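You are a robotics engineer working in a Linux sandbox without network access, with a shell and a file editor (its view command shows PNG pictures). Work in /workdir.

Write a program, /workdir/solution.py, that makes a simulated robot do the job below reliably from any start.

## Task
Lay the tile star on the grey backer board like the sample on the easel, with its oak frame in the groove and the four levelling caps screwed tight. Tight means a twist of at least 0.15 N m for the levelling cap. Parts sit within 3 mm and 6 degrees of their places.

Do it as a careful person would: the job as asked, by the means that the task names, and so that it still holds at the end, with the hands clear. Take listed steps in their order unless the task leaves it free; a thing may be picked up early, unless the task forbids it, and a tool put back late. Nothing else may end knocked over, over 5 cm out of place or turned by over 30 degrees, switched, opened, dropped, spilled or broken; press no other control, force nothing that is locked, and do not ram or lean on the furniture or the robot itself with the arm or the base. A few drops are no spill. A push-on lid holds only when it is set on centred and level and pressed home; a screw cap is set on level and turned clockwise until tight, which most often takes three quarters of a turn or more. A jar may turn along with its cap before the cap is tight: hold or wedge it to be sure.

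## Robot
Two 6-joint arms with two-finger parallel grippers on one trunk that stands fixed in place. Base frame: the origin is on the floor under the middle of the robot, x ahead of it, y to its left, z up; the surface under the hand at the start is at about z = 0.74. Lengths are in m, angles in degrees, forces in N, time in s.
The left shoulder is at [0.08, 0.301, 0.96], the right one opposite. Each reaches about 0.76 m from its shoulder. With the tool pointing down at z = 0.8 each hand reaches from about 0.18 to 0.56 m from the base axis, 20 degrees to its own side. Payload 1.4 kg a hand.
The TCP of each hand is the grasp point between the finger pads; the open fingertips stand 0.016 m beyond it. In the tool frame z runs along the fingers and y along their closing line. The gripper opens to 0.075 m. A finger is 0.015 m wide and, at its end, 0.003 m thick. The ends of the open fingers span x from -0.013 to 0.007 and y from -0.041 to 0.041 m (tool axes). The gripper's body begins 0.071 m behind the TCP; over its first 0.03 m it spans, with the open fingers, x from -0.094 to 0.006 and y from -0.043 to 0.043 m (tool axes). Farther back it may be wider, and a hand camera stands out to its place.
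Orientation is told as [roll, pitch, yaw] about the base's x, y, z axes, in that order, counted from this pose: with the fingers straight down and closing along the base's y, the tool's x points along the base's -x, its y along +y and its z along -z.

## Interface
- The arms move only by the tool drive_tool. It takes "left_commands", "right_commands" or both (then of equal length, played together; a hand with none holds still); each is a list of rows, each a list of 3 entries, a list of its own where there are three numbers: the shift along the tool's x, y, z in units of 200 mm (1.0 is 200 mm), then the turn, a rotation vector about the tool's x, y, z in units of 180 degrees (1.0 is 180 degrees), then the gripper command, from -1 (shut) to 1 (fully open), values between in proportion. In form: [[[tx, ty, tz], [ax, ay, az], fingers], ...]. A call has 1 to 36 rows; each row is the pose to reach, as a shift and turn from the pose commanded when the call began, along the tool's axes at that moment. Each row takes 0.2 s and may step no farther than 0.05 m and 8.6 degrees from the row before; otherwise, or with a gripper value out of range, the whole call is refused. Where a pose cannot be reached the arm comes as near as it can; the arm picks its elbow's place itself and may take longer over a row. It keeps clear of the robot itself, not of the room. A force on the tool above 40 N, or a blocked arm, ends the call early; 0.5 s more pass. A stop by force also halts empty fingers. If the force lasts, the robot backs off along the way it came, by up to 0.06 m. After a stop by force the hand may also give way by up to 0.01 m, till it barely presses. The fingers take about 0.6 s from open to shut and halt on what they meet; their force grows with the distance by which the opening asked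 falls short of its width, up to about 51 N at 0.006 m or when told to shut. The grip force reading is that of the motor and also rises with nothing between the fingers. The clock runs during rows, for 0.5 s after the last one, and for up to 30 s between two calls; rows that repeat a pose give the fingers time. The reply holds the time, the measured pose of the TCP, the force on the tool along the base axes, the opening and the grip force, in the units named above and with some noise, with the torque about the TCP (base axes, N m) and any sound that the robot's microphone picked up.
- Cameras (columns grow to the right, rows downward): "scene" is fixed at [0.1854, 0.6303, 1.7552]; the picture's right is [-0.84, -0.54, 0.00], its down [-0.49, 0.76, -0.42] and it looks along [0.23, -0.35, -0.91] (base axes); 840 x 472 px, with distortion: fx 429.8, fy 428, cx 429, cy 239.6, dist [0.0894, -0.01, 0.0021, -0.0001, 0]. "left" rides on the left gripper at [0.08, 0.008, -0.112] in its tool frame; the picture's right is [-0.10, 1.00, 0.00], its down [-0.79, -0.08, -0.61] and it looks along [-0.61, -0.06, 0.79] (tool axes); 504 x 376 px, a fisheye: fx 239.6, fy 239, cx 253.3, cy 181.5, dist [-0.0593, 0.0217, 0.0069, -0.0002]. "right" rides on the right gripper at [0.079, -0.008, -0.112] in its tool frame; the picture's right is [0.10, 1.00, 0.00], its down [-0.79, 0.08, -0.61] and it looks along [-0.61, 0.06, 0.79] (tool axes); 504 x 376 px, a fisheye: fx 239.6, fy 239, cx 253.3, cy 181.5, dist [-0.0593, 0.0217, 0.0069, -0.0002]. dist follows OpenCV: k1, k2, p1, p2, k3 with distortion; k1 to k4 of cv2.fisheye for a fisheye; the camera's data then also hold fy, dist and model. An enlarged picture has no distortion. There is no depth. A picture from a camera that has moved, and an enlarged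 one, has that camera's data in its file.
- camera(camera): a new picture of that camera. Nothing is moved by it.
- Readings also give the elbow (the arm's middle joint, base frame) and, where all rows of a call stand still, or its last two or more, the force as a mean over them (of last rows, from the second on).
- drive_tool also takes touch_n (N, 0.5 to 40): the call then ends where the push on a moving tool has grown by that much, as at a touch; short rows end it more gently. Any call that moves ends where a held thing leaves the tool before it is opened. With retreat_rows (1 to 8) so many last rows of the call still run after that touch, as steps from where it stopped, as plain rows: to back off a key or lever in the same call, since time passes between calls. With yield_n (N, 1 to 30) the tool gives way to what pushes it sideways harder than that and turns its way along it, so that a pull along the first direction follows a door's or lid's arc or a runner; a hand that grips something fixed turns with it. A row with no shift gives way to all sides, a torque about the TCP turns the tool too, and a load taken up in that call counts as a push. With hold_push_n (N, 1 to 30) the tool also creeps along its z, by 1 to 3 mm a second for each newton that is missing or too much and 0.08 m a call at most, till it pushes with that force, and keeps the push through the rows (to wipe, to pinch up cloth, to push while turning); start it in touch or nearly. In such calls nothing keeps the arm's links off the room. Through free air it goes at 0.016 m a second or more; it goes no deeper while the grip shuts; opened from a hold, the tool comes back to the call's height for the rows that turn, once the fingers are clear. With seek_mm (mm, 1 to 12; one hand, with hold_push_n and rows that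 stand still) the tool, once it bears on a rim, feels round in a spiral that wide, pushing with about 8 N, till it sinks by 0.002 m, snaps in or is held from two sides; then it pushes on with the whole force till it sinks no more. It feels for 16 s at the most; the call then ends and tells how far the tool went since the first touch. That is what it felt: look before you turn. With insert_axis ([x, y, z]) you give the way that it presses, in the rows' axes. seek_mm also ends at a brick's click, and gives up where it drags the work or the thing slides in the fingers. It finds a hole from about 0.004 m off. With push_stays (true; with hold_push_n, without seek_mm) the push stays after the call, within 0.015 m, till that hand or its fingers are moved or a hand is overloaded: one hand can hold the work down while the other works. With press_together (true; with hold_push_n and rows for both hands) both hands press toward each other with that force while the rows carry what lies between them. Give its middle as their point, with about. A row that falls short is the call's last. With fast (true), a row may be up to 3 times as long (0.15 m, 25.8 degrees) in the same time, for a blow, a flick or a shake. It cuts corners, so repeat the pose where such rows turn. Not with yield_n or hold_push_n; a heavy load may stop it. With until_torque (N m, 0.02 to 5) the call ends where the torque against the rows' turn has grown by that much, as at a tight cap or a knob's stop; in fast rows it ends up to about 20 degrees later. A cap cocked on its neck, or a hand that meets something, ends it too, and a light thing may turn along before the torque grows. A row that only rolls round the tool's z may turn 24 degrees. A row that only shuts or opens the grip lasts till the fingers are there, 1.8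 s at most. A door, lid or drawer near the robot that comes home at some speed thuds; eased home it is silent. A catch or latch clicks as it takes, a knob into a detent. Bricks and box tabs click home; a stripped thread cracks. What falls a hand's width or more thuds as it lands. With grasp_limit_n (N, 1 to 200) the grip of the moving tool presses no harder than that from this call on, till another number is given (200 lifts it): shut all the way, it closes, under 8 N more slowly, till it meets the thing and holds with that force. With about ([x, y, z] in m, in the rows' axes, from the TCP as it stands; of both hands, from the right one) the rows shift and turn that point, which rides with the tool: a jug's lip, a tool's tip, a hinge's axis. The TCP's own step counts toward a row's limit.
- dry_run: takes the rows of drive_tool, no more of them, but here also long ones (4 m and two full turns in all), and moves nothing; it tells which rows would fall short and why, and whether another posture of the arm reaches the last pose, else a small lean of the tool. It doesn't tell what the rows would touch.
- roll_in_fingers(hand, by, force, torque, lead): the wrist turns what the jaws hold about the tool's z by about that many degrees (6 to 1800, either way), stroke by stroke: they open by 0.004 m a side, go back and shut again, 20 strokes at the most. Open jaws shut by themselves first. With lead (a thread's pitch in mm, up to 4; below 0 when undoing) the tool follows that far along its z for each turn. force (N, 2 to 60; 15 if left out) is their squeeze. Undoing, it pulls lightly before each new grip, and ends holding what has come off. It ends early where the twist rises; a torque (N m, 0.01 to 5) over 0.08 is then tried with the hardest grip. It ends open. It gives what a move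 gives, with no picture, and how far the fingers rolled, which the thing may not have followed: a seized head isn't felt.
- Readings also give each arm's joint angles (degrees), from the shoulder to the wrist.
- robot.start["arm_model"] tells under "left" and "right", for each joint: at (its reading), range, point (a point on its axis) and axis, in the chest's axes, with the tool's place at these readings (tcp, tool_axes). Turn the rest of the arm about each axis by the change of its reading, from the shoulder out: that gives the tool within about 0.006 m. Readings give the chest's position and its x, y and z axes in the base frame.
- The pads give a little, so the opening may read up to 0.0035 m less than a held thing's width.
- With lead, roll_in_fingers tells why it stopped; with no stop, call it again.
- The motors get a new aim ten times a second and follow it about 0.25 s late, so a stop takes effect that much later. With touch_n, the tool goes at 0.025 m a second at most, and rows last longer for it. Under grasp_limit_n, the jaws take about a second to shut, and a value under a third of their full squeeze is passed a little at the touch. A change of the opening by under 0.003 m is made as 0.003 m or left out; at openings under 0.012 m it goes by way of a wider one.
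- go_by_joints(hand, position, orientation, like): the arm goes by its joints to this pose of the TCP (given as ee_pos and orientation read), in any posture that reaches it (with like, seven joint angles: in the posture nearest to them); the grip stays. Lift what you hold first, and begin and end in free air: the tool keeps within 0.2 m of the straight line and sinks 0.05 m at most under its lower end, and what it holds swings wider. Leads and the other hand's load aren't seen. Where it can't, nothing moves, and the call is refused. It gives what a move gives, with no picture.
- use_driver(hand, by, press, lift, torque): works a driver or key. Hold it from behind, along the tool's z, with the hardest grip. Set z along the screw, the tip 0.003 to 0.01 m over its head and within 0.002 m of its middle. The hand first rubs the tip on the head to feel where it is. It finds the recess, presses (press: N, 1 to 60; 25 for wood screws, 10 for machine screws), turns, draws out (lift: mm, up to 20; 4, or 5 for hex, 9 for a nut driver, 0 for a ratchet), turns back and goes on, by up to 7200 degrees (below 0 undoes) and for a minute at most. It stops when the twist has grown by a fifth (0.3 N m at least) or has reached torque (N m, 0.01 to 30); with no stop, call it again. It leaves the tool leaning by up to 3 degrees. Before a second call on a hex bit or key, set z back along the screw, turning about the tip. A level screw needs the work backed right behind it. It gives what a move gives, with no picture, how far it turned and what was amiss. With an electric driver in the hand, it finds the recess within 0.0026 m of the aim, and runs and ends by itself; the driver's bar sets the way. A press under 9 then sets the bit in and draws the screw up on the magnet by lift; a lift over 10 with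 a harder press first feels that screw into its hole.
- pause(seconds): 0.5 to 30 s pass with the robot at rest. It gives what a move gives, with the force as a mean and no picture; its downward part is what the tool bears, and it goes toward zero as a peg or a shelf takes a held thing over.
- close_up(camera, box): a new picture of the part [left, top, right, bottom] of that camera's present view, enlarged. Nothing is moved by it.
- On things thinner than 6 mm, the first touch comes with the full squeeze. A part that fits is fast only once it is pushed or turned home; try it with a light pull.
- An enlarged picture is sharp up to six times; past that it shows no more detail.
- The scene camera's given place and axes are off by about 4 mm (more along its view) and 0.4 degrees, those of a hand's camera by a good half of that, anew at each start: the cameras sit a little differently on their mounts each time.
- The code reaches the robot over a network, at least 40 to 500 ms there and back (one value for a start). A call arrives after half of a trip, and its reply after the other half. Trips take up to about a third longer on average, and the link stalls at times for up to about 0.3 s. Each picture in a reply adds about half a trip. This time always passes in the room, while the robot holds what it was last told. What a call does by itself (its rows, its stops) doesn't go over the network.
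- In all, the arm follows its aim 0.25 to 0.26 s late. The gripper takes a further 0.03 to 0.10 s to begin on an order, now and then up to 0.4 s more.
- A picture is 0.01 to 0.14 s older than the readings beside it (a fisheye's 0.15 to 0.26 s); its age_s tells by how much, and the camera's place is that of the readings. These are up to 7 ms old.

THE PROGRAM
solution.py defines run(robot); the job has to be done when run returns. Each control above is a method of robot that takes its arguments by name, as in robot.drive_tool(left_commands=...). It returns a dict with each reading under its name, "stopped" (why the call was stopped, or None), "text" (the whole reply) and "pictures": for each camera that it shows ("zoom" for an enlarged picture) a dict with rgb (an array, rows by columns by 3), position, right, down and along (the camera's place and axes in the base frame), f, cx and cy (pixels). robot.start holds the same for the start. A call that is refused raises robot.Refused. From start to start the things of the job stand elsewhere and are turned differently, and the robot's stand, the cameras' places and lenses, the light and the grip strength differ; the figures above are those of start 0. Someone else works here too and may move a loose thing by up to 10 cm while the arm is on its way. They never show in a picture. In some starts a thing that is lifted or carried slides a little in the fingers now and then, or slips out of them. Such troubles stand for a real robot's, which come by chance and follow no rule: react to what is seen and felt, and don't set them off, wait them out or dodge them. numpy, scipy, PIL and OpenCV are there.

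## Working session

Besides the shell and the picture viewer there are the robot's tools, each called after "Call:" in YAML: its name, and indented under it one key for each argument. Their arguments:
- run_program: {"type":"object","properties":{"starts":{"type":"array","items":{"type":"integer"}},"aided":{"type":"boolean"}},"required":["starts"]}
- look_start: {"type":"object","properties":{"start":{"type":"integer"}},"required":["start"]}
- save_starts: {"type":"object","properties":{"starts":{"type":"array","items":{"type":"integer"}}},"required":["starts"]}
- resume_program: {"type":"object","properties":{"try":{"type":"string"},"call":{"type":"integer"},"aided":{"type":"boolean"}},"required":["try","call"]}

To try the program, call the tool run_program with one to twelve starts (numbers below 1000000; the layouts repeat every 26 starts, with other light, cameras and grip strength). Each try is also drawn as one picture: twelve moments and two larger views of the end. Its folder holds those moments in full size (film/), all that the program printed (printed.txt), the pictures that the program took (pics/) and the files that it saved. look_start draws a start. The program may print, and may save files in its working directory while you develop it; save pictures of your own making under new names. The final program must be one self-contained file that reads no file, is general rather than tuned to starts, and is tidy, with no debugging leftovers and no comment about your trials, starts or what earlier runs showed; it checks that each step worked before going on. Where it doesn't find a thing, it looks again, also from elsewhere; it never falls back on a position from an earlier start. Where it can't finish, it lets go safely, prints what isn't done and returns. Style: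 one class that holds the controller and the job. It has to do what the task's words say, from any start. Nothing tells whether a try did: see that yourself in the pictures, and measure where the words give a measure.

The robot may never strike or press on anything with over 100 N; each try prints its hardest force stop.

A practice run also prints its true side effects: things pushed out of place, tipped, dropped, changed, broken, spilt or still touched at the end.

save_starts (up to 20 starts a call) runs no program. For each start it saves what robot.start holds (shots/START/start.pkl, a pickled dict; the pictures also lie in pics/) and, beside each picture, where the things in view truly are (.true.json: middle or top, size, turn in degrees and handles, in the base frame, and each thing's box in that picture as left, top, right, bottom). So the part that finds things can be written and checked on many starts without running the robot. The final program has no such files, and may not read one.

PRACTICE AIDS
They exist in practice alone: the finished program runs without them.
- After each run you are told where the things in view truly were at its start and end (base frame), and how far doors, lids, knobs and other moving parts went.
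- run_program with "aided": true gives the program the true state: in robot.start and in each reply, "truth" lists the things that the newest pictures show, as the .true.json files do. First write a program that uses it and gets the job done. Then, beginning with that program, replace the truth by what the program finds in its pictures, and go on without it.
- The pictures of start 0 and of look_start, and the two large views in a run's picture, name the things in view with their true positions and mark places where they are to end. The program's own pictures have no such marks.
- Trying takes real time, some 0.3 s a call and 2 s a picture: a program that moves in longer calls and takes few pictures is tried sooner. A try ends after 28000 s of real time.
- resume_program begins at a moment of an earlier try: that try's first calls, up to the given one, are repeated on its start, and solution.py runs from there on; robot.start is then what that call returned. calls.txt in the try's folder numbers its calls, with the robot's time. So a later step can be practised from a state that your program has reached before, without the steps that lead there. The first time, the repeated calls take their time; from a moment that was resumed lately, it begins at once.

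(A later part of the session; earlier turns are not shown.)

```bash
cd /workdir; ls runs/004_start9 runs/004_start9/pics; cat runs/004_start9/calls.txt; cut -c1-600 runs/004_start9/printed.txt; python3 -c "
import cv2,numpy as np,glob
fs=sorted(glob.glob('runs/004_start9/pics/*zoom*.png'))
print(fs)
ims=[cv2.imread(f) for f in fs]
print([i.shape for i in ims])
"
```

```text
runs/004_start9:
calls.txt
film
film.png
pics
printed.txt
solution.py

runs/004_start9/pics:
000_left.json
000_left.png
000_right.json
000_right.png
000_scene.json
000_scene.png
001_zoom.json
001_zoom.png
002_zoom.json
002_zoom.png
003_zoom.json
003_zoom.png
004_zoom.json
004_zoom.png
005_zoom.json
005_zoom.png
006_zoom.json
006_zoom.png
009_zoom.json
009_zoom.png
010_zoom.json
010_zoom.png
1 0.3 s close_up
2 1.0 s close_up
3 1.7 s close_up
4 2.4 s close_up
5 3.1 s close_up
6 3.8 s close_up
7 5.6 s drive_tool
8 6.1 s close_up
9 6.7 s close_up
10 7.4 s dry_run
[{'name': 'blue and white tile', 'centre': [0.342, -0.082, 0.745], 'size': [0.056, 0.056, 0.01], 'yaw': -153.0, 'tilt': 0, 'foot_top_z': [0.74, 0.75]}, {'name': 'green and white tile', 'centre': [0.319, -0.187, 0.745], 'size': [0.056, 0.056, 0.01], 'yaw': -168.0, 'tilt': 0, 'foot_top_z': [0.74, 0.75]}, {'name': 'oak frame strip', 'centre': [0.483, 0.508, 0.752], 'size': [0.191, 0.012, 0.024], 'yaw': -88.0, 'tilt': 0, 'foot_top_z': [0.74, 0.764]}, {'name': 'blue and white tile', 'centre': [0.386, 0.362, 0.745], 'size': [0.056, 0.056, 0.01], 'yaw': -10.0, 'tilt': 0, 'foot_top_z': [0.74, 0.75]}, 
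['Refused', 'start']
2.65 times; it has an f, cx and cy of its own
{'position': array([0.2216, 1.0476, 1.185 ]), 'right': array([-0.9818, -0.19  ,  0.    ]), 'down': array([-0.0773,  0.3995, -0.9135]), 'along': array([ 0.1736, -0.8968, -0.4069]), 'f': 1584.1, 'cx': 938.3, 'cy': 473.5, 'age_s': 0.032, 'rgb': (475, 840, 3)}
4.73 times; it has an f, cx and cy of its own
{'position': array([0.2216, 1.0476, 1.185 ]), 'right': array([-0.9818, -0.19  ,  0.    ]), 'down': array([-0.0773,  0.3995, -0.9135]), 'along': array([ 0.1736, -0.8968, -0.4069]), 'f': 2827.4, 'cx': 603.6, 'cy': 330.1, 'age_s': 0.047, 'rgb': (475, 840, 3)}
10.52 times; it has an f, cx and cy of its own
{'position': array([0.2216, 1.0476, 1.185 ]), 'right': array([-0.9818, -0.19  ,  0.    ]), 'down': array([-0.0773,  0.3995, -0.9135]), 'along': array([ 0.1736, -0.8968, -0.4069]), 'f': 6287.9, 'cx': 829.8, 'cy': 523.4, 'age_s': 0.025, 'rgb': (475, 840, 3)}
7.98 times; it has an f, cx and cy of its own
{'position': array([0.2216, 1.0476, 1.185 ]), 'right': array([-0.9818, -0.19  ,  0.    ]), 'down': array([-0.0773,  0.3995, -0.9135]), 'along': array([ 0.1736, -0.8968, -0.4069]), 'f': 4769.5, 'cx': 372.2, 'cy': -721.8, 'age_s': 0.047, 'rgb': (475, 840, 3)}
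8.65 times; it has an f, cx and cy of its own
{'position': array([0.2216, 1.0476, 1.185 ]), 'right': array([-0.9818, -0.19  ,  0.    ]), 'down': array([-0.0773,  0.3995, -0.9135]), 'along': array([ 0.1736, -0.8968, -0.4069]), 'f': 5174.5, 'cx': 540.8, 'cy': -480.9, 'age_s': 0.025, 'rgb': (475, 840, 3)}
6.83 times; it has an f, cx and cy of its own
{'position': array([0.2216, 1.0476, 1.185 ]), 'right': array([-0.9818, -0.19  ,  0.    ]), 'down': array([-0.0773,  0.3995, -0.9135]), 'along': array([ 0.1736, -0.8968, -0.4069]), 'f': 4085.8, 'cx': 1489.6, 'cy': -946.9, 'age_s': 0.037, 'rgb': (475, 840, 3)}
time: 5.6
left_ee_pos: [0.3483, 0.1863, 0.9684]
left_orientation: [-0.2, 0.0, 0.1]
left_contact_force: [-0.6, -0.6, 0.0]
left_mean force: [0.0, 0.09, 0.17]
left_moment: [-0.02, 0.01, 0.0]
left_opening: 0.075
left_grasp_force: 0.0
left_joint angles: [18.8, 17.4, 0.0, 87.1, 75.4, 89.8, 18.9]
left_elbow: [0.1538, 0.2681, 1.2121]
right_ee_pos: [0.2806, -0.4316, 0.9953]
right_orientation: [-0.5, 0.3, 0.1]
right_contact_force: [1.0, 0.9, -0.1]
right_mean force: [-0.18, 0.02, 0.09]
right_moment: [0.03, -0.04, -0.01]
right_opening: 0.075
right_grasp_force: 0.0
right_joint angles: [-26.1, 5.1, 0.0, 95.8, 79.1, 90.6, -26.2]
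right_elbow: [0.0992, -0.319, 1.2229]
left joints allow a turn about the tool's z of: [140.0, -100.0]
chest position: [-0.0001, 0.0001, 0.96]
chest axes: [[1.0, 0.0, 0.0], [0.0, 1.0, 0.0], [0.0, 0.0, 1.0]]
dict_keys(['stopped', 'text', 'time', 'left_ee_pos', 'left_orientation', 'left_contact_force', 'left_mean force', 'left_moment', 'left_opening', 'left_grasp_force', 'left_joint angles', 'left_elbow', 'right_ee_pos', 'right_orientation', 'right_contact_force', 'right_mean force', 'right_moment', 'right_opening', 'right_grasp_force', 'right_joint angles', 'right_elbow', "left joints allow a turn about the tool's z of", 'chest position', 'chest axes', 'truth', 'pictures']) dict_keys([])
{'position': array([0.2698, 0.1945, 1.0804]), 'right': array([ 0.0969,  0.9953, -0.0027]), 'down': array([ 0.7869, -0.075 ,  0.6125]), 'along': array([ 0.6094, -0.0615, -0.7905]), 'f': 455.3, 'cx': 399.8, 'cy': 196.9, 'age_s': 0.218, 'rgb': (504, 504, 3)}
{'position': array([0.2698, 0.1945, 1.0804]), 'right': array([ 0.0969,  0.9953, -0.0027]), 'down': array([ 0.7869, -0.075 ,  0.6125]), 'along': array([ 0.6094, -0.0615, -0.7905]), 'f': 117.5, 'cx': 251.8, 'cy': 251.8, 'age_s': 0.22, 'rgb': (504, 504, 3)}
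{'stopped': None, 'text': 'left hand would fall short: row 1 (row 1: joint 4 at its end (1 is at the shoulder); short by 0.302 m and 0.0 degrees; no clear posture reaches the last pose from here)', 'left hand would fall short': 'row 1 (row 1: joint 4 at its end (1 is at the shoulder); short by 0.302 m and 0.0 degrees; no clear posture reaches the last pose from here)', 'truth': [{'name': 'blue and white tile', 'centre': [0.342, -0.082, 0.745], 'size': [0.056, 0.056, 0.01], 'yaw': -153.0, 'tilt': 0, 'foot_top_z': [0.74, 0.75]}, {'name': 'green and white tile', 'centre': [0.319, -0.187, 0.745], 
['runs/004_start9/pics/001_zoom.png', 'runs/004_start9/pics/002_zoom.png', 'runs/004_start9/pics/003_zoom.png', 'runs/004_start9/pics/004_zoom.png', 'runs/004_start9/pics/005_zoom.png', 'runs/004_start9/pics/006_zoom.png', 'runs/004_start9/pics/009_zoom.png', 'runs/004_start9/pics/010_zoom.png']
[(475, 840, 3), (475, 840, 3), (475, 840, 3), (475, 840, 3), (475, 840, 3), (475, 840, 3), (504, 504, 3), (504, 504, 3)]
```

View /workdir/runs/004_start9/film.png

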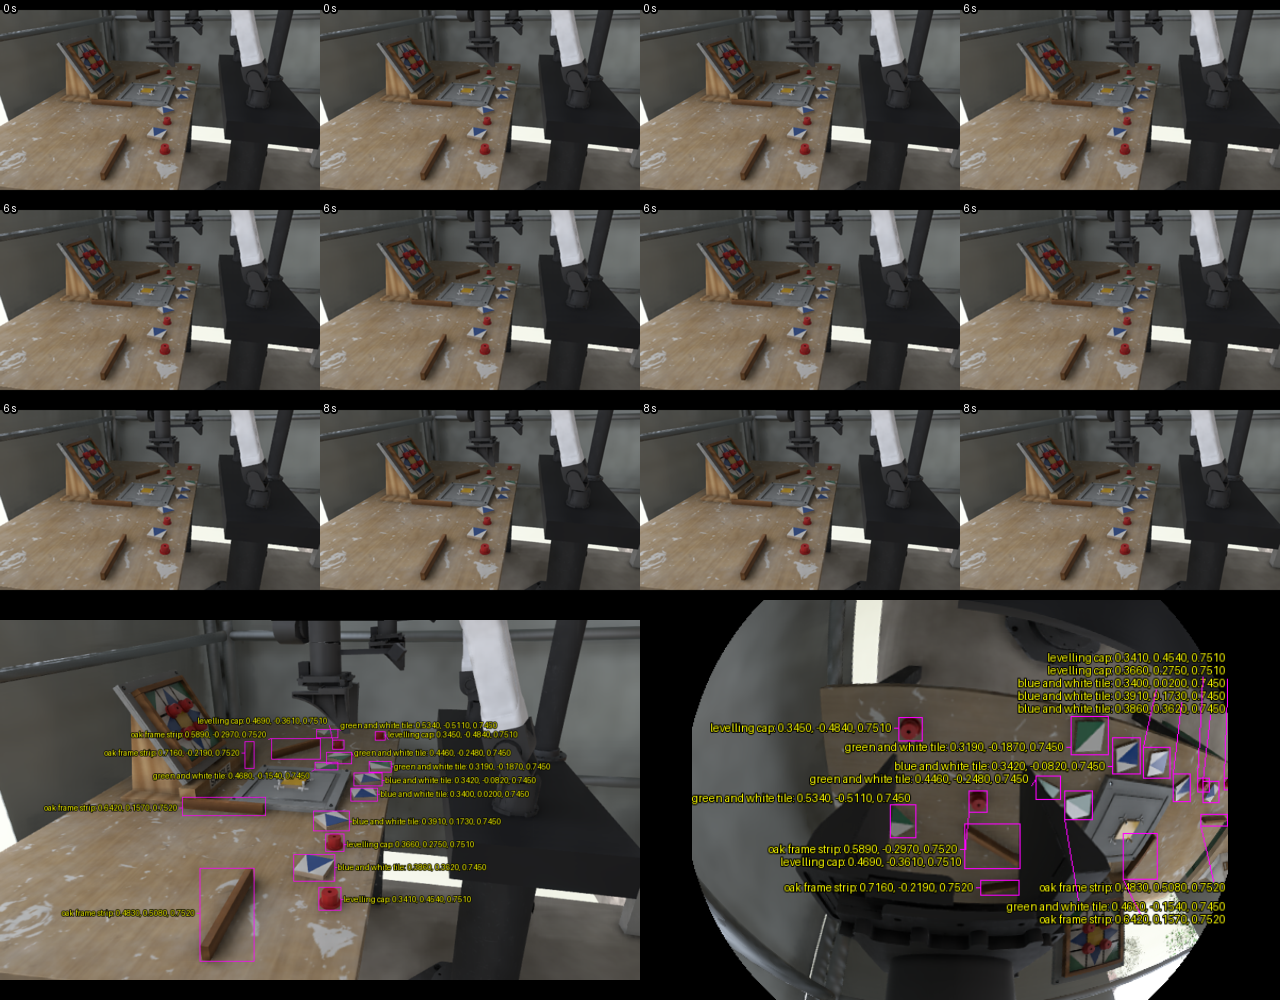

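```bash
cd /workdir; python3 -c "
import cv2,numpy as np,glob
fs=sorted(glob.glob('runs/004_start9/pics/*zoom*.png'))
ims=[cv2.imread(f) for f in fs]
cv2.imwrite('v/a.png',np.vstack([np.hstack(ims[i*2:i*2+2]) for i in range(3)]))
cv2.imwrite('v/b.png',np.hstack(ims[6:]))
"
```

```text
(no output)
```

View /workdir/v/a.png

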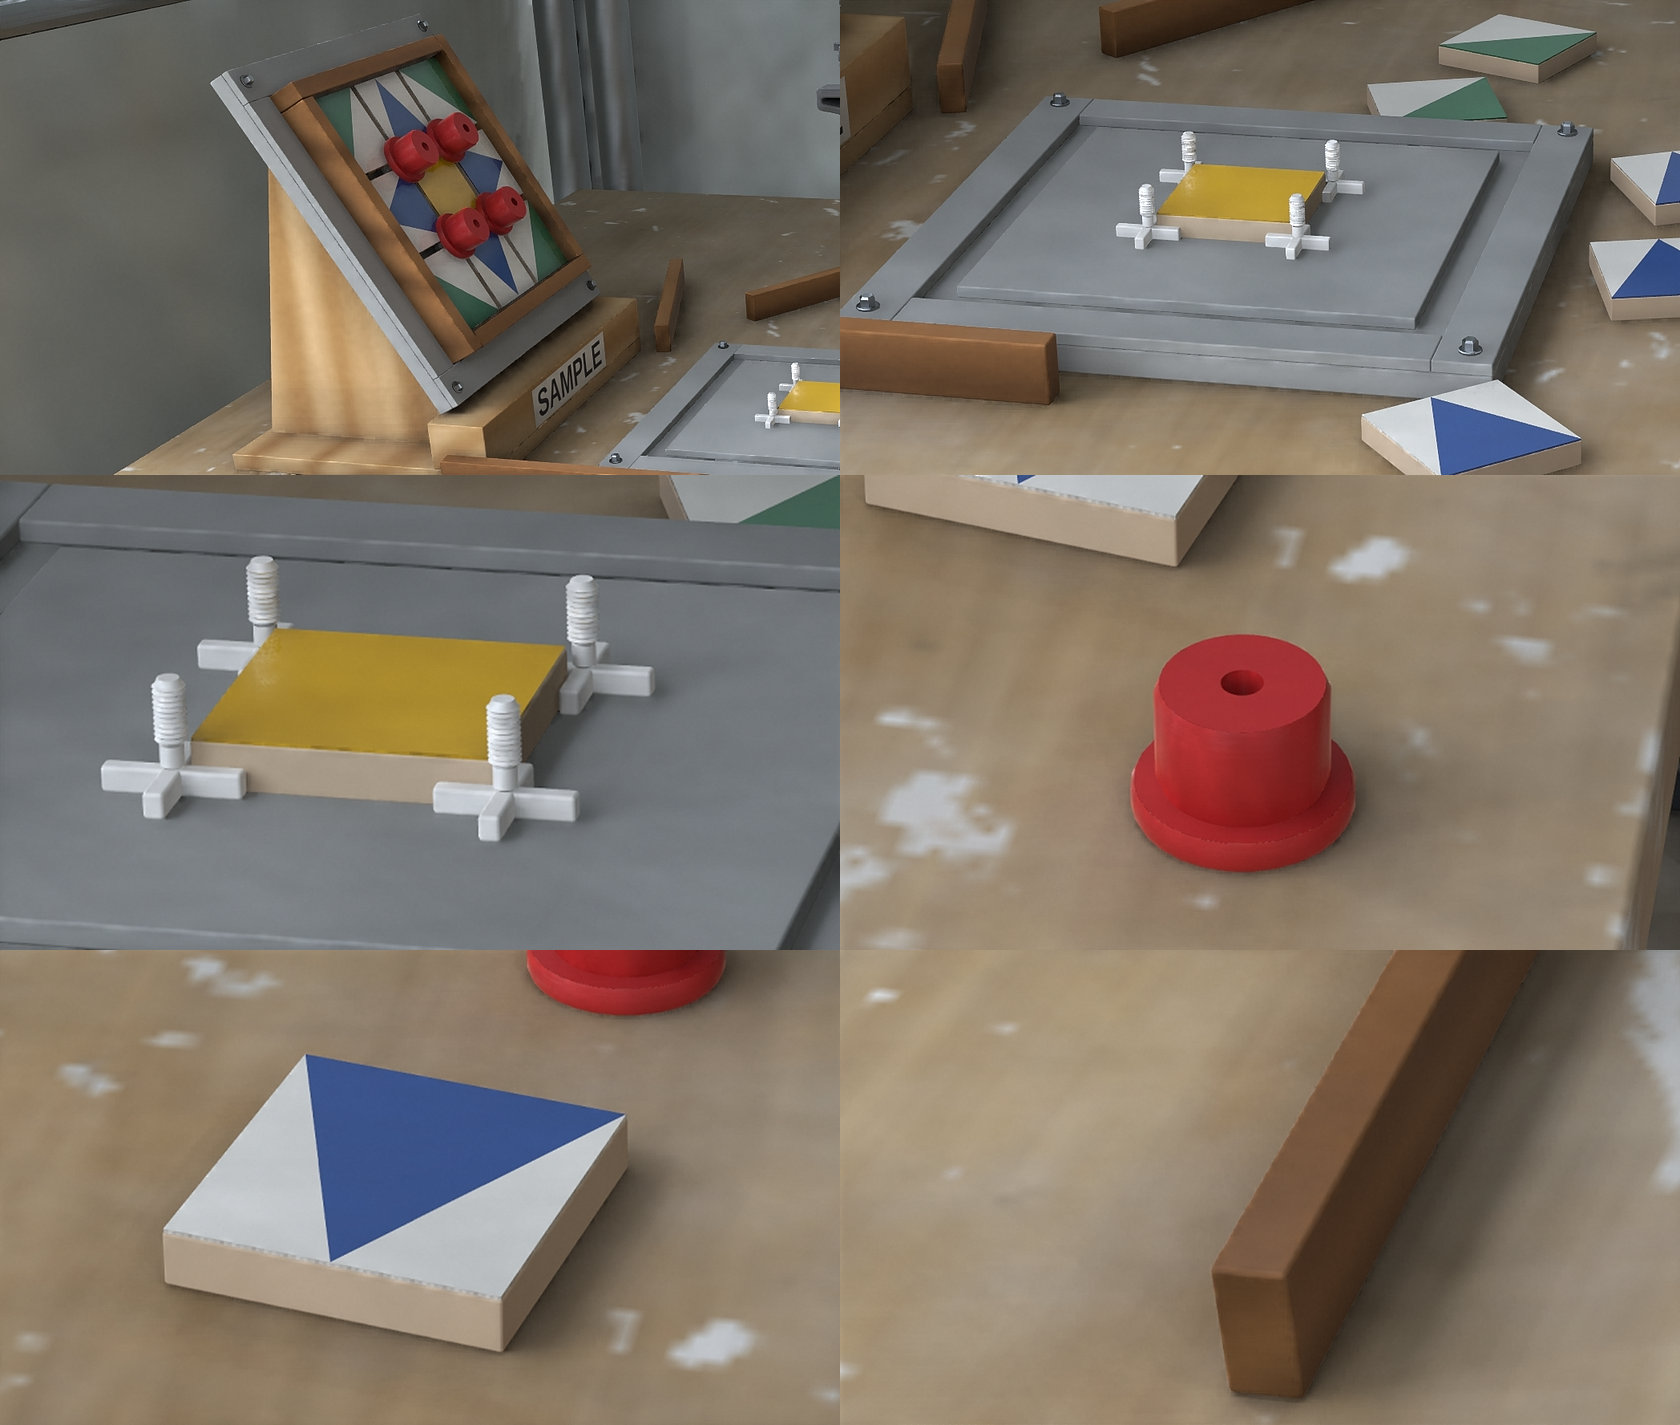

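View /workdir/v/b.png

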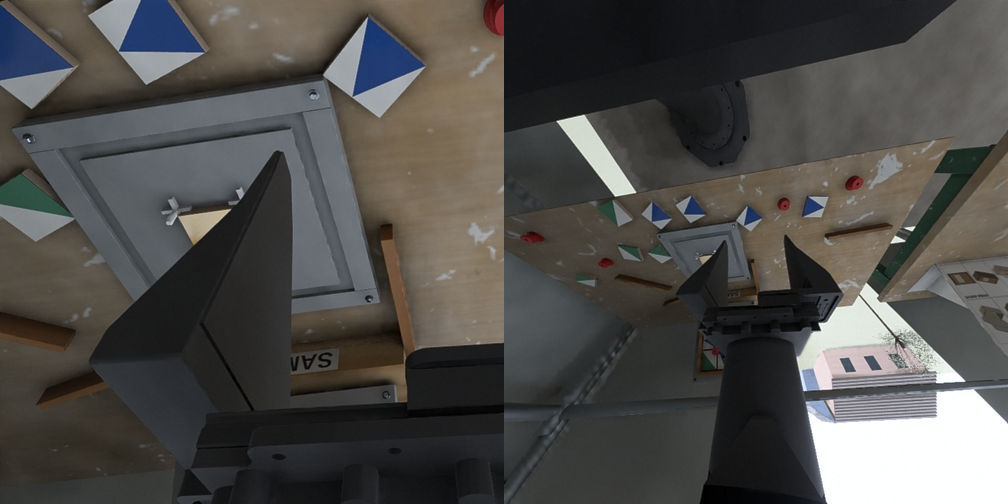

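```bash
cd /workdir; cat > lay.py <<'EOF'
import json,numpy as np,cv2
W=520;H=330
ims=[]
allv=[]
for i in range(26):
    th={}
    for c in ['scene','left','right']:
        for t in json.load(open(f'shots/{i}/pics/000_{c}.true.json'))['things']:
            th[(t['name'],tuple(t['centre']))]=t
    im=np.full((H,W,3),255,np.uint8)
    P=lambda p:(int(W/2-p[1]*380),int(H-(p[0]-0.03)*380))
    for s in (1,-1):
        for r in (0.49,0.535,0.6): cv2.circle(im,P((0.06,0.3*s)),int(r*380),(200,200,200),1)
    for t in th.values():
        a=np.radians(t['yaw']);R=np.array([[np.cos(a),-np.sin(a)],[np.sin(a),np.cos(a)]])
        q=np.array([[1,1],[1,-1],[-1,-1],[-1,1]])*np.array(t['size'][:2])/2@R.T+t['centre'][:2]
        col={'b':(255,0,0),'g':(0,160,0),'o':(0,80,150),'l':(0,0,255)}[t['name'][0]]
        cv2.fillPoly(im,[np.array([P(p) for p in q])],col)
        c=np.array(t['centre'][:2])
        allv.append((t['name'][0],i,*c,min(np.linalg.norm(c-[0.06,0.3]),np.linalg.norm(c-[0.06,-0.3])),t['centre'][2],*t['size']))
    cv2.putText(im,f'{i} n={len(th)}',(5,20),0,0.6,(0,0,0))
    cv2.rectangle(im,(0,0),(W-1,H-1),(0,0,0))
    ims.append(im)
ims+= [ims[0]*0]*2
cv2.imwrite('v/a.png',np.vstack([np.hstack(ims[i*4:i*4+4]) for i in range(7)]))
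for k in 'bgol':
    a=np.array([v[2:] for v in allv if v[0]==k]); print(k,len(a),a.min(0).round(3),a.max(0).round(3), np.percentile(a[:,2],[50,75,90,95]).round(3))
EOF
python3 lay.py
```

```text
b 104 [ 0.241 -0.234  0.226  0.745  0.056  0.056  0.01 ] [0.751 0.566 0.714 0.745 0.056 0.056 0.01 ] [0.373 0.446 0.572 0.649]
g 104 [ 0.24  -0.6    0.222  0.745  0.056  0.056  0.01 ] [0.758 0.004 0.7   0.745 0.056 0.056 0.01 ] [0.381 0.49  0.59  0.63 ]
o 104 [ 0.282 -0.608  0.222  0.752  0.191  0.012  0.024] [0.797 0.508 0.742 0.752 0.191 0.012 0.024] [0.526 0.605 0.664 0.694]
l 104 [ 0.228 -0.571  0.169  0.751  0.034  0.032  0.022] [0.78  0.498 0.726 0.751 0.034 0.032 0.022] [0.361 0.457 0.571 0.614]
```

View /workdir/v/a.png

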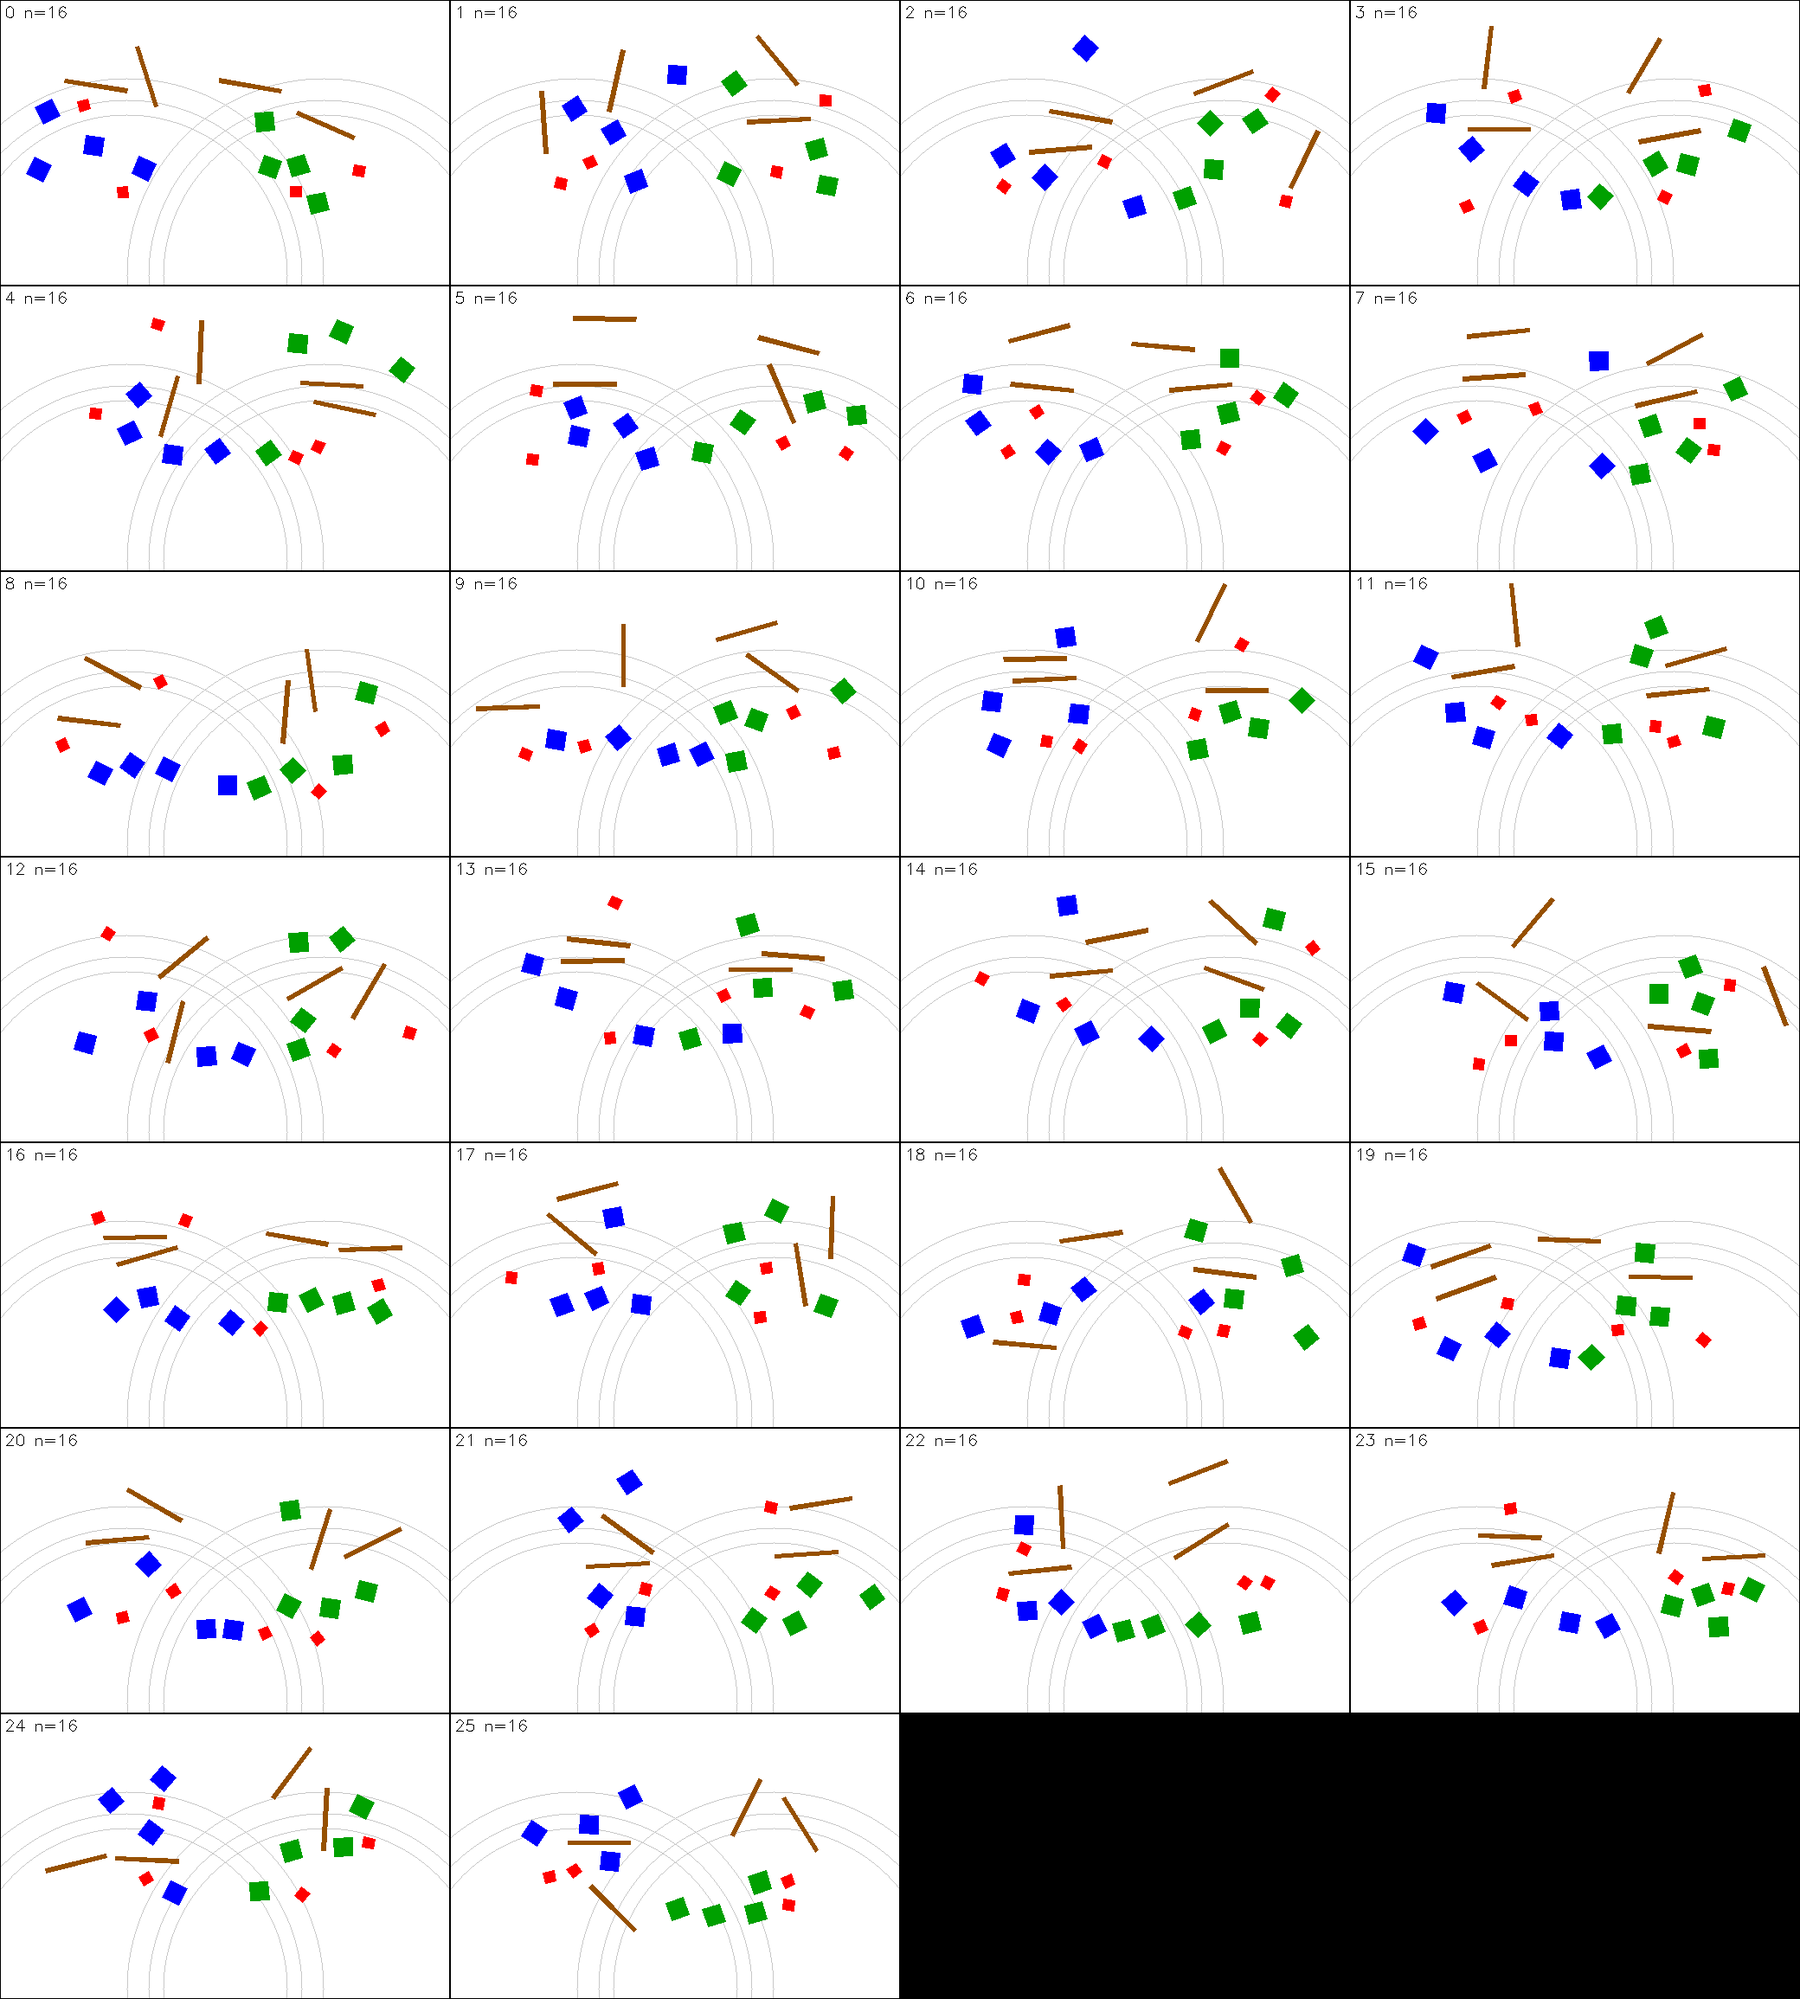

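```bash
cd /workdir; cat > kin0.py <<'EOF'
import pickle,numpy as np
from scipy.spatial.transform import Rotation as Ro
np.set_printoptions(precision=4,suppress=True,linewidth=200)
def zero(m):
    idx=[0,1,3,4,5,6]
    P=np.array(m['point'])[idx];A=np.array(m['axis'])[idx];q=np.array(m['at'])[idx]
    A/=np.linalg.norm(A,axis=1)[:,None]
    t=np.array(m['tcp']);T=np.array(m['tool_axes']).T
    q0=np.array([0,0,90,90,90,0])
    for i in range(5,-1,-1):
        R=Ro.from_rotvec(A[i]*np.radians(q0[i]-q[i])).as_matrix()
        for j in range(i+1,6):
            P[j]=P[i]+R@(P[j]-P[i]);A[j]=R@A[j]
        t=P[i]+R@(t-P[i]);T=R@T
    return P,A,t,T
for h in ['left','right']:
    Z=[]
    for i in range(26):
        d=pickle.load(open(f'shots/{i}/start.pkl','rb'))
        P,A,t,T=zero(d['arm_model'][h])
        Z.append(np.vstack([P,A,t,T]))
    Z=np.array(Z)
    print(np.hstack([Z.mean(0),Z.std(0)]))
for i in range(26):
    d=pickle.load(open(f'shots/{i}/start.pkl','rb'))
    R0=np.diag([-1,1,-1.])
    s=''
    for h in ['left','right']:
        p=d['pictures'][h];R=Ro.from_euler('xyz',d[h+'_orientation'],degrees=True).as_matrix()@R0
        s+=f"{R.T@(p['position']-d[h+'_ee_pos'])} {R.T@p['along']} {p['f']} {p['cx']} {np.array(d[h+'_ee_pos'])} |"
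    print(i,d['chest position'],s)
EOF
python3 kin0.py
```

```text
[[ 0.06    0.3    -0.0409  0.      0.      0.    ]
 [ 0.08    0.3    -0.      0.      0.      0.    ]
 [ 0.08    0.3     0.264   0.      0.      0.    ]
 [ 0.325   0.3     0.324   0.      0.      0.    ]
 [ 0.3645  0.3     0.25    0.      0.      0.    ]
 [ 0.325   0.3     0.2147  0.      0.      0.    ]
 [ 0.      0.     -1.      0.      0.      0.    ]
 [-0.      1.      0.      0.0001  0.      0.    ]
 [-0.      1.     -0.      0.0001  0.      0.    ]
 [-0.      1.     -0.      0.0001  0.      0.    ]
 [ 1.      0.      0.      0.      0.0001  0.0001]
 [-0.     -0.      1.      0.0001  0.0001  0.    ]
 [ 0.281   0.3     0.0837  0.      0.      0.    ]
 [-1.      0.      0.      0.      0.0001  0.0001]
 [ 0.      1.      0.      0.0001  0.      0.0001]
 [-0.      0.     -1.      0.0001  0.0001  0.    ]]
[[ 0.06   -0.3    -0.0409  0.      0.      0.    ]
 [ 0.08   -0.3    -0.      0.      0.      0.    ]
 [ 0.08   -0.3     0.264   0.      0.      0.    ]
 [ 0.325  -0.3     0.324   0.      0.      0.    ]
 [ 0.3645 -0.3     0.25    0.      0.      0.    ]
 [ 0.325  -0.3     0.2147  0.      0.      0.    ]
 [ 0.      0.      1.      0.      0.      0.    ]
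 [-0.      1.      0.      0.0001  0.      0.    ]
 [-0.      1.     -0.      0.0001  0.      0.    ]
 [-0.      1.      0.      0.0001  0.      0.    ]
 [-1.     -0.      0.      0.      0.0001  0.0001]
 [-0.     -0.     -1.      0.0001  0.0001  0.    ]
 [ 0.281  -0.3     0.0837  0.      0.      0.    ]
 [-1.     -0.     -0.      0.      0.0001  0.0001]
 [ 0.      1.     -0.      0.0001  0.      0.0001]
 [-0.     -0.     -1.      0.0001  0.0001  0.    ]]
0 [-0.0, -0.0001, 0.9602] [ 0.0793  0.0088 -0.1124] [-0.6091 -0.0608  0.7907] 239.6 253.3 [0.2882 0.3207 0.9687] |[ 0.0798 -0.0071 -0.1119] [-0.609   0.0588  0.791 ] 239.6 253.3 [ 0.3151 -0.3484  0.9638] |
1 [-0.0001, 0.0001, 0.96] [ 0.0801  0.0084 -0.1122] [-0.6098 -0.0589  0.7904] 239.6 253.3 [0.3011 0.1436 0.9688] |[ 0.0799 -0.0081 -0.1119] [-0.6097  0.0613  0.7903] 239.6 253.3 [ 0.2766 -0.4369  0.9994] |
2 [0.0001, 0.0001, 0.9599] [ 0.0785  0.008  -0.1121] [-0.6082 -0.0598  0.7915] 239.6 253.3 [0.3391 0.2027 0.9685] |[ 0.0792 -0.0077 -0.1116] [-0.6093  0.0594  0.7907] 239.6 253.3 [ 0.2719 -0.4506  0.9666] |
3 [-0.0, 0.0001, 0.9601] [ 0.079   0.0084 -0.112 ] [-0.6093 -0.0589  0.7908] 239.6 253.3 [0.3169 0.2375 0.9683] |[ 0.0797 -0.0074 -0.112 ] [-0.6106  0.0598  0.7896] 239.6 253.3 [ 0.2945 -0.4057  0.9657] |
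4 [0.0001, 0.0001, 0.96] [ 0.0802  0.0081 -0.1119] [-0.6086 -0.0603  0.7911] 239.6 253.3 [0.3099 0.2437 0.968 ] |[ 0.0794 -0.008  -0.1121] [-0.6082  0.0599  0.7915] 239.6 253.3 [ 0.2617 -0.0717  0.968 ] |
5 [0.0, -0.0001, 0.96] [ 0.0789  0.0083 -0.1118] [-0.6079 -0.059   0.7918] 239.6 253.3 [0.3055 0.2454 1.0335] |[ 0.0796 -0.0076 -0.1119] [-0.608   0.0606  0.7916] 239.6 253.3 [ 0.297  -0.4019  0.965 ] |
6 [-0.0002, 0.0001, 0.9598] [ 0.0795  0.007  -0.1121] [-0.61   -0.0588  0.7901] 239.6 253.3 [0.3193 0.361  0.9685] |[ 0.0794 -0.0084 -0.1119] [-0.6096  0.0602  0.7904] 239.6 253.3 [ 0.3056 -0.3857  0.9654] |
7 [0.0, 0.0001, 0.9599] [ 0.0789  0.0085 -0.1121] [-0.6098 -0.0597  0.7903] 239.6 253.3 [0.2968 0.151  1.02  ] |[ 0.0795 -0.0073 -0.112 ] [-0.6091  0.0593  0.7909] 239.6 253.3 [ 0.319  -0.0999  0.9681] |
8 [-0.0001, -0.0001, 0.96] [ 0.0802  0.0073 -0.1121] [-0.6101 -0.061   0.7899] 239.6 253.3 [0.2948 0.2611 1.0111] |[ 0.0793 -0.008  -0.1117] [-0.6099  0.0591  0.7903] 239.6 253.3 [ 0.2683 -0.0481  0.9687] |
9 [-0.0001, 0.0001, 0.96] [ 0.0784  0.0078 -0.1121] [-0.6093 -0.0589  0.7907] 239.6 253.3 [0.3482 0.1862 0.9684] |[ 0.0791 -0.0074 -0.1119] [-0.6089  0.0592  0.7909] 239.6 253.3 [ 0.2805 -0.4316  0.9953] |
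10 [-0.0001, -0.0, 0.96] [ 0.0792  0.0088 -0.112 ] [-0.6105 -0.0591  0.7898] 239.6 253.3 [0.3076 0.2443 0.9954] |[ 0.0795 -0.0073 -0.1117] [-0.6107  0.0596  0.7896] 239.6 253.3 [ 0.2974 -0.3971  0.9628] |
11 [0.0, 0.0, 0.96] [ 0.079   0.0074 -0.1121] [-0.6103 -0.0606  0.7899] 239.6 253.3 [0.3277 0.221  1.001 ] |[ 0.0793 -0.0072 -0.112 ] [-0.6094  0.059   0.7906] 239.6 253.3 [ 0.2985 -0.4028  0.9648] |
12 [0.0001, 0.0001, 0.9601] [ 0.0787  0.0074 -0.1124] [-0.6088 -0.0619  0.7908] 239.6 253.3 [0.2836 0.1772 1.0094] |[ 0.0794 -0.0078 -0.1117] [-0.609  0.058  0.791] 239.6 253.3 [ 0.2878 -0.4186  0.9647] |
13 [0.0, -0.0, 0.9599] [ 0.0788  0.0083 -0.112 ] [-0.6092 -0.0599  0.7907] 239.6 253.3 [0.2811 0.1754 0.9901] |[ 0.0794 -0.0073 -0.1119] [-0.6083  0.059   0.7916] 239.6 253.3 [ 0.2827 -0.4277  0.9659] |
14 [-0.0, -0.0, 0.9599] [ 0.0795  0.0085 -0.1121] [-0.6095 -0.0599  0.7905] 239.6 253.3 [0.2857 0.1726 1.0219] |[ 0.0796 -0.0073 -0.1118] [-0.6096  0.0589  0.7906] 239.6 253.3 [ 0.2752 -0.4477  1.0186] |
15 [0.0, 0.0001, 0.96] [ 0.079   0.0069 -0.1122] [-0.6091 -0.0597  0.7909] 239.6 253.3 [0.2924 0.1604 1.0023] |[ 0.0789 -0.008  -0.1121] [-0.6094  0.0588  0.7907] 239.6 253.3 [ 0.308  -0.1258  0.9681] |
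16 [-0.0001, 0.0001, 0.9599] [ 0.0794  0.0085 -0.1119] [-0.6079 -0.0591  0.7918] 239.6 253.3 [0.3366 0.2094 0.9677] |[ 0.0797 -0.0076 -0.1119] [-0.6076  0.0616  0.7918] 239.6 253.3 [ 0.288  -0.4209  0.9659] |
17 [0.0, -0.0002, 0.96] [ 0.0793  0.0069 -0.1121] [-0.6092 -0.06    0.7907] 239.6 253.3 [0.2922 0.265  0.9691] |[ 0.0793 -0.0078 -0.1119] [-0.6095  0.06    0.7906] 239.6 253.3 [ 0.2723 -0.027   0.9675] |
18 [-0.0, -0.0001, 0.96] [ 0.0794  0.0088 -0.1121] [-0.6099 -0.0599  0.7902] 239.6 253.3 [0.2739 0.1902 1.0294] |[ 0.0795 -0.0073 -0.1118] [-0.6094  0.0598  0.7905] 239.6 253.3 [ 0.2879 -0.4214  0.9667] |
19 [-0.0, 0.0001, 0.96] [ 0.0795  0.0068 -0.1117] [-0.6102 -0.0605  0.7901] 239.6 253.3 [0.2614 0.2952 0.9686] |[ 0.0797 -0.0081 -0.1119] [-0.6101  0.0597  0.7901] 239.6 253.3 [0.2717 0.0025 0.9687] |
20 [-0.0001, 0.0, 0.9601] [ 0.0801  0.0077 -0.1121] [-0.6077 -0.0595  0.7919] 239.6 253.3 [0.3105 0.2443 0.9682] |[ 0.0795 -0.0079 -0.1124] [-0.6077  0.0603  0.7918] 239.6 253.3 [ 0.3041 -0.3824  0.9652] |
21 [-0.0002, -0.0001, 0.96] [ 0.0784  0.0073 -0.112 ] [-0.608  -0.0597  0.7917] 239.6 253.3 [0.3291 0.2169 0.9893] |[ 0.0793 -0.0077 -0.1121] [-0.6078  0.0589  0.7919] 239.6 253.3 [ 0.2653 -0.0653  0.9677] |
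22 [0.0001, -0.0001, 0.9601] [ 0.0785  0.008  -0.112 ] [-0.6096 -0.0593  0.7904] 239.6 253.3 [0.3125 0.2419 0.9684] |[ 0.0793 -0.0075 -0.1123] [-0.6093  0.0605  0.7906] 239.6 253.3 [ 0.3021 -0.3957  0.9668] |
23 [-0.0, 0.0001, 0.9602] [ 0.0802  0.0082 -0.1122] [-0.611  -0.058   0.7895] 239.6 253.3 [0.3011 0.1455 0.9688] |[ 0.0801 -0.0075 -0.1121] [-0.6112  0.0601  0.7892] 239.6 253.3 [ 0.2731 -0.4487  0.9664] |
24 [-0.0, -0.0001, 0.9601] [ 0.0785  0.0078 -0.112 ] [-0.6076 -0.06    0.792 ] 239.6 253.3 [0.3036 0.2525 0.9685] |[ 0.0794 -0.0075 -0.1119] [-0.6085  0.0599  0.7913] 239.6 253.3 [ 0.2909 -0.4211  0.9661] |
25 [0.0001, 0.0, 0.96] [ 0.0785  0.008  -0.1118] [-0.6093 -0.0593  0.7907] 239.6 253.3 [0.284  0.2729 1.0196] |[ 0.0793 -0.0074 -0.112 ] [-0.608   0.0609  0.7916] 239.6 253.3 [ 0.2673 -0.0564  0.968 ] |
```

```bash
cd /workdir; cat > g0.py <<'EOF'
import json,numpy as np
np.set_printoptions(precision=4,suppress=True,linewidth=200)
def ray(j,u,v):
    c=json.load(open(j)); d=np.array(c['along'])+np.array(c['right'])*(u-c['cx'])/c['f']+np.array(c['down'])*(v-c['cy'])/c['f']
    return np.array(c['position']),d
def hit(j,u,v,z):
    o,d=ray(j,u,v); return o+d*(z-o[2])/d[2]
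def height(j,u,v,base):
    o,d=ray(j,u,v); t=(base[:2]-o[:2])@d[:2]/(d[:2]@d[:2]); return (o+t*d)[2]-base[2]
j='runs/004_start9/pics/005_zoom.json'
P=[hit(j,u,v-950,0.75) for u,v in [(306,1054),(625,1114),(502,1298),(163,1230)]]
print(np.mean(P,0),[np.linalg.norm(P[i]-P[i-1]) for i in range(4)])
j='runs/004_start9/pics/002_zoom.json'
b=hit(j,1497-840,396,0.74); print('corner',b,height(j,1497-840,364,b),height(j,1497-840,377,b))
for z in (0.756,0.762,0.766):
  P=[hit(j,u-840,v,z) for u,v in [(1195,164),(1325,170),(1290,221),(1156,214)]]
  print(np.mean(P,0),[np.linalg.norm(P[i]-P[i-1]) for i in range(4)],P[1]-P[0])
z=0.754
for nm,pts in dict(bolts=[(1059,101),(1567,131),(1470,348),(867,305)],bed=[(1103,125),(1499,152),(1416,321),(959,287)]).items():
  P=[hit(j,u-840,v,z) for u,v in pts]
  print(nm,np.mean(P,0),[np.linalg.norm(P[i]-P[i-1]) for i in range(4)],P[1]-P[0])
j='runs/004_start9/pics/003_zoom.json'
b=hit(j,490,838-475,z);print('cross h',height(j,490,818-475,b))
b=hit(j,505,822-475,z);print('stem h',height(j,504,700-475,b))
print('arm', np.linalg.norm(hit(j,434,818-475,z)-hit(j,578,822-475,z)), np.linalg.norm(hit(j,479,838-475,z)-hit(j,500,839-475,z)), np.linalg.norm(hit(j,487,730-475,z+.015)-hit(j,521,730-475,z+.015)))
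j='runs/004_start9/pics/004_zoom.json'
print('cap',np.linalg.norm(hit(j,1155-840,700-475,0.76)-hit(j,1331-840,700-475,0.76)),np.linalg.norm(hit(j,1132-840,790-475,0.745)-hit(j,1354-840,790-475,0.745)),np.linalg.norm(hit(j,1221-840,683-475,0.762)-hit(j,1264-840,683-475,0.762)))
EOF
python3 g0.py
```

```text
[0.3773 0.3613 0.75  ] [np.float64(0.057192633199440505), np.float64(0.055626142028435126), np.float64(0.05711819765768191), np.float64(0.05613377841818432)]
corner [0.3809 0.1215 0.74  ] 0.012944870444030476 0.007701868453171112
[ 0.5147 -0.0218  0.756 ] [np.float64(0.059239582284687474), np.float64(0.05658694141710275), np.float64(0.05984659317155553), np.float64(0.055963966279889234)] [-0.0565 -0.0035  0.    ]
[ 0.5106 -0.0068  0.762 ] [np.float64(0.05841105665832835), np.float64(0.05579551566301735), np.float64(0.059009577882443), np.float64(0.0551812534647858)] [-0.0557 -0.0035  0.    ]
[0.5079 0.0032 0.766 ] [np.float64(0.05785870624075546), np.float64(0.05526789849362712), np.float64(0.05845156768970132), np.float64(0.05465944492138358)] [-0.0552 -0.0035  0.    ]
bolts [ 0.5099 -0.0051  0.754 ] [np.float64(0.23840280680808845), np.float64(0.23449080731861338), np.float64(0.23829826435253285), np.float64(0.23358175013350596)] [-0.2344 -0.0045  0.    ]
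bed [ 0.5078 -0.0012  0.754 ] [np.float64(0.1878762568349808), np.float64(0.17995327670772976), np.float64(0.18579191897532585), np.float64(0.1805443012244907)] [-0.18    0.0004  0.    ]
cross h 0.003861005484368185
stem h 0.0235073061774288
arm 0.0260656254155905 0.0038034544579010326 0.006114137839586475
cap 0.026661272370057672 0.033825276838298834 0.006519265415084868
```

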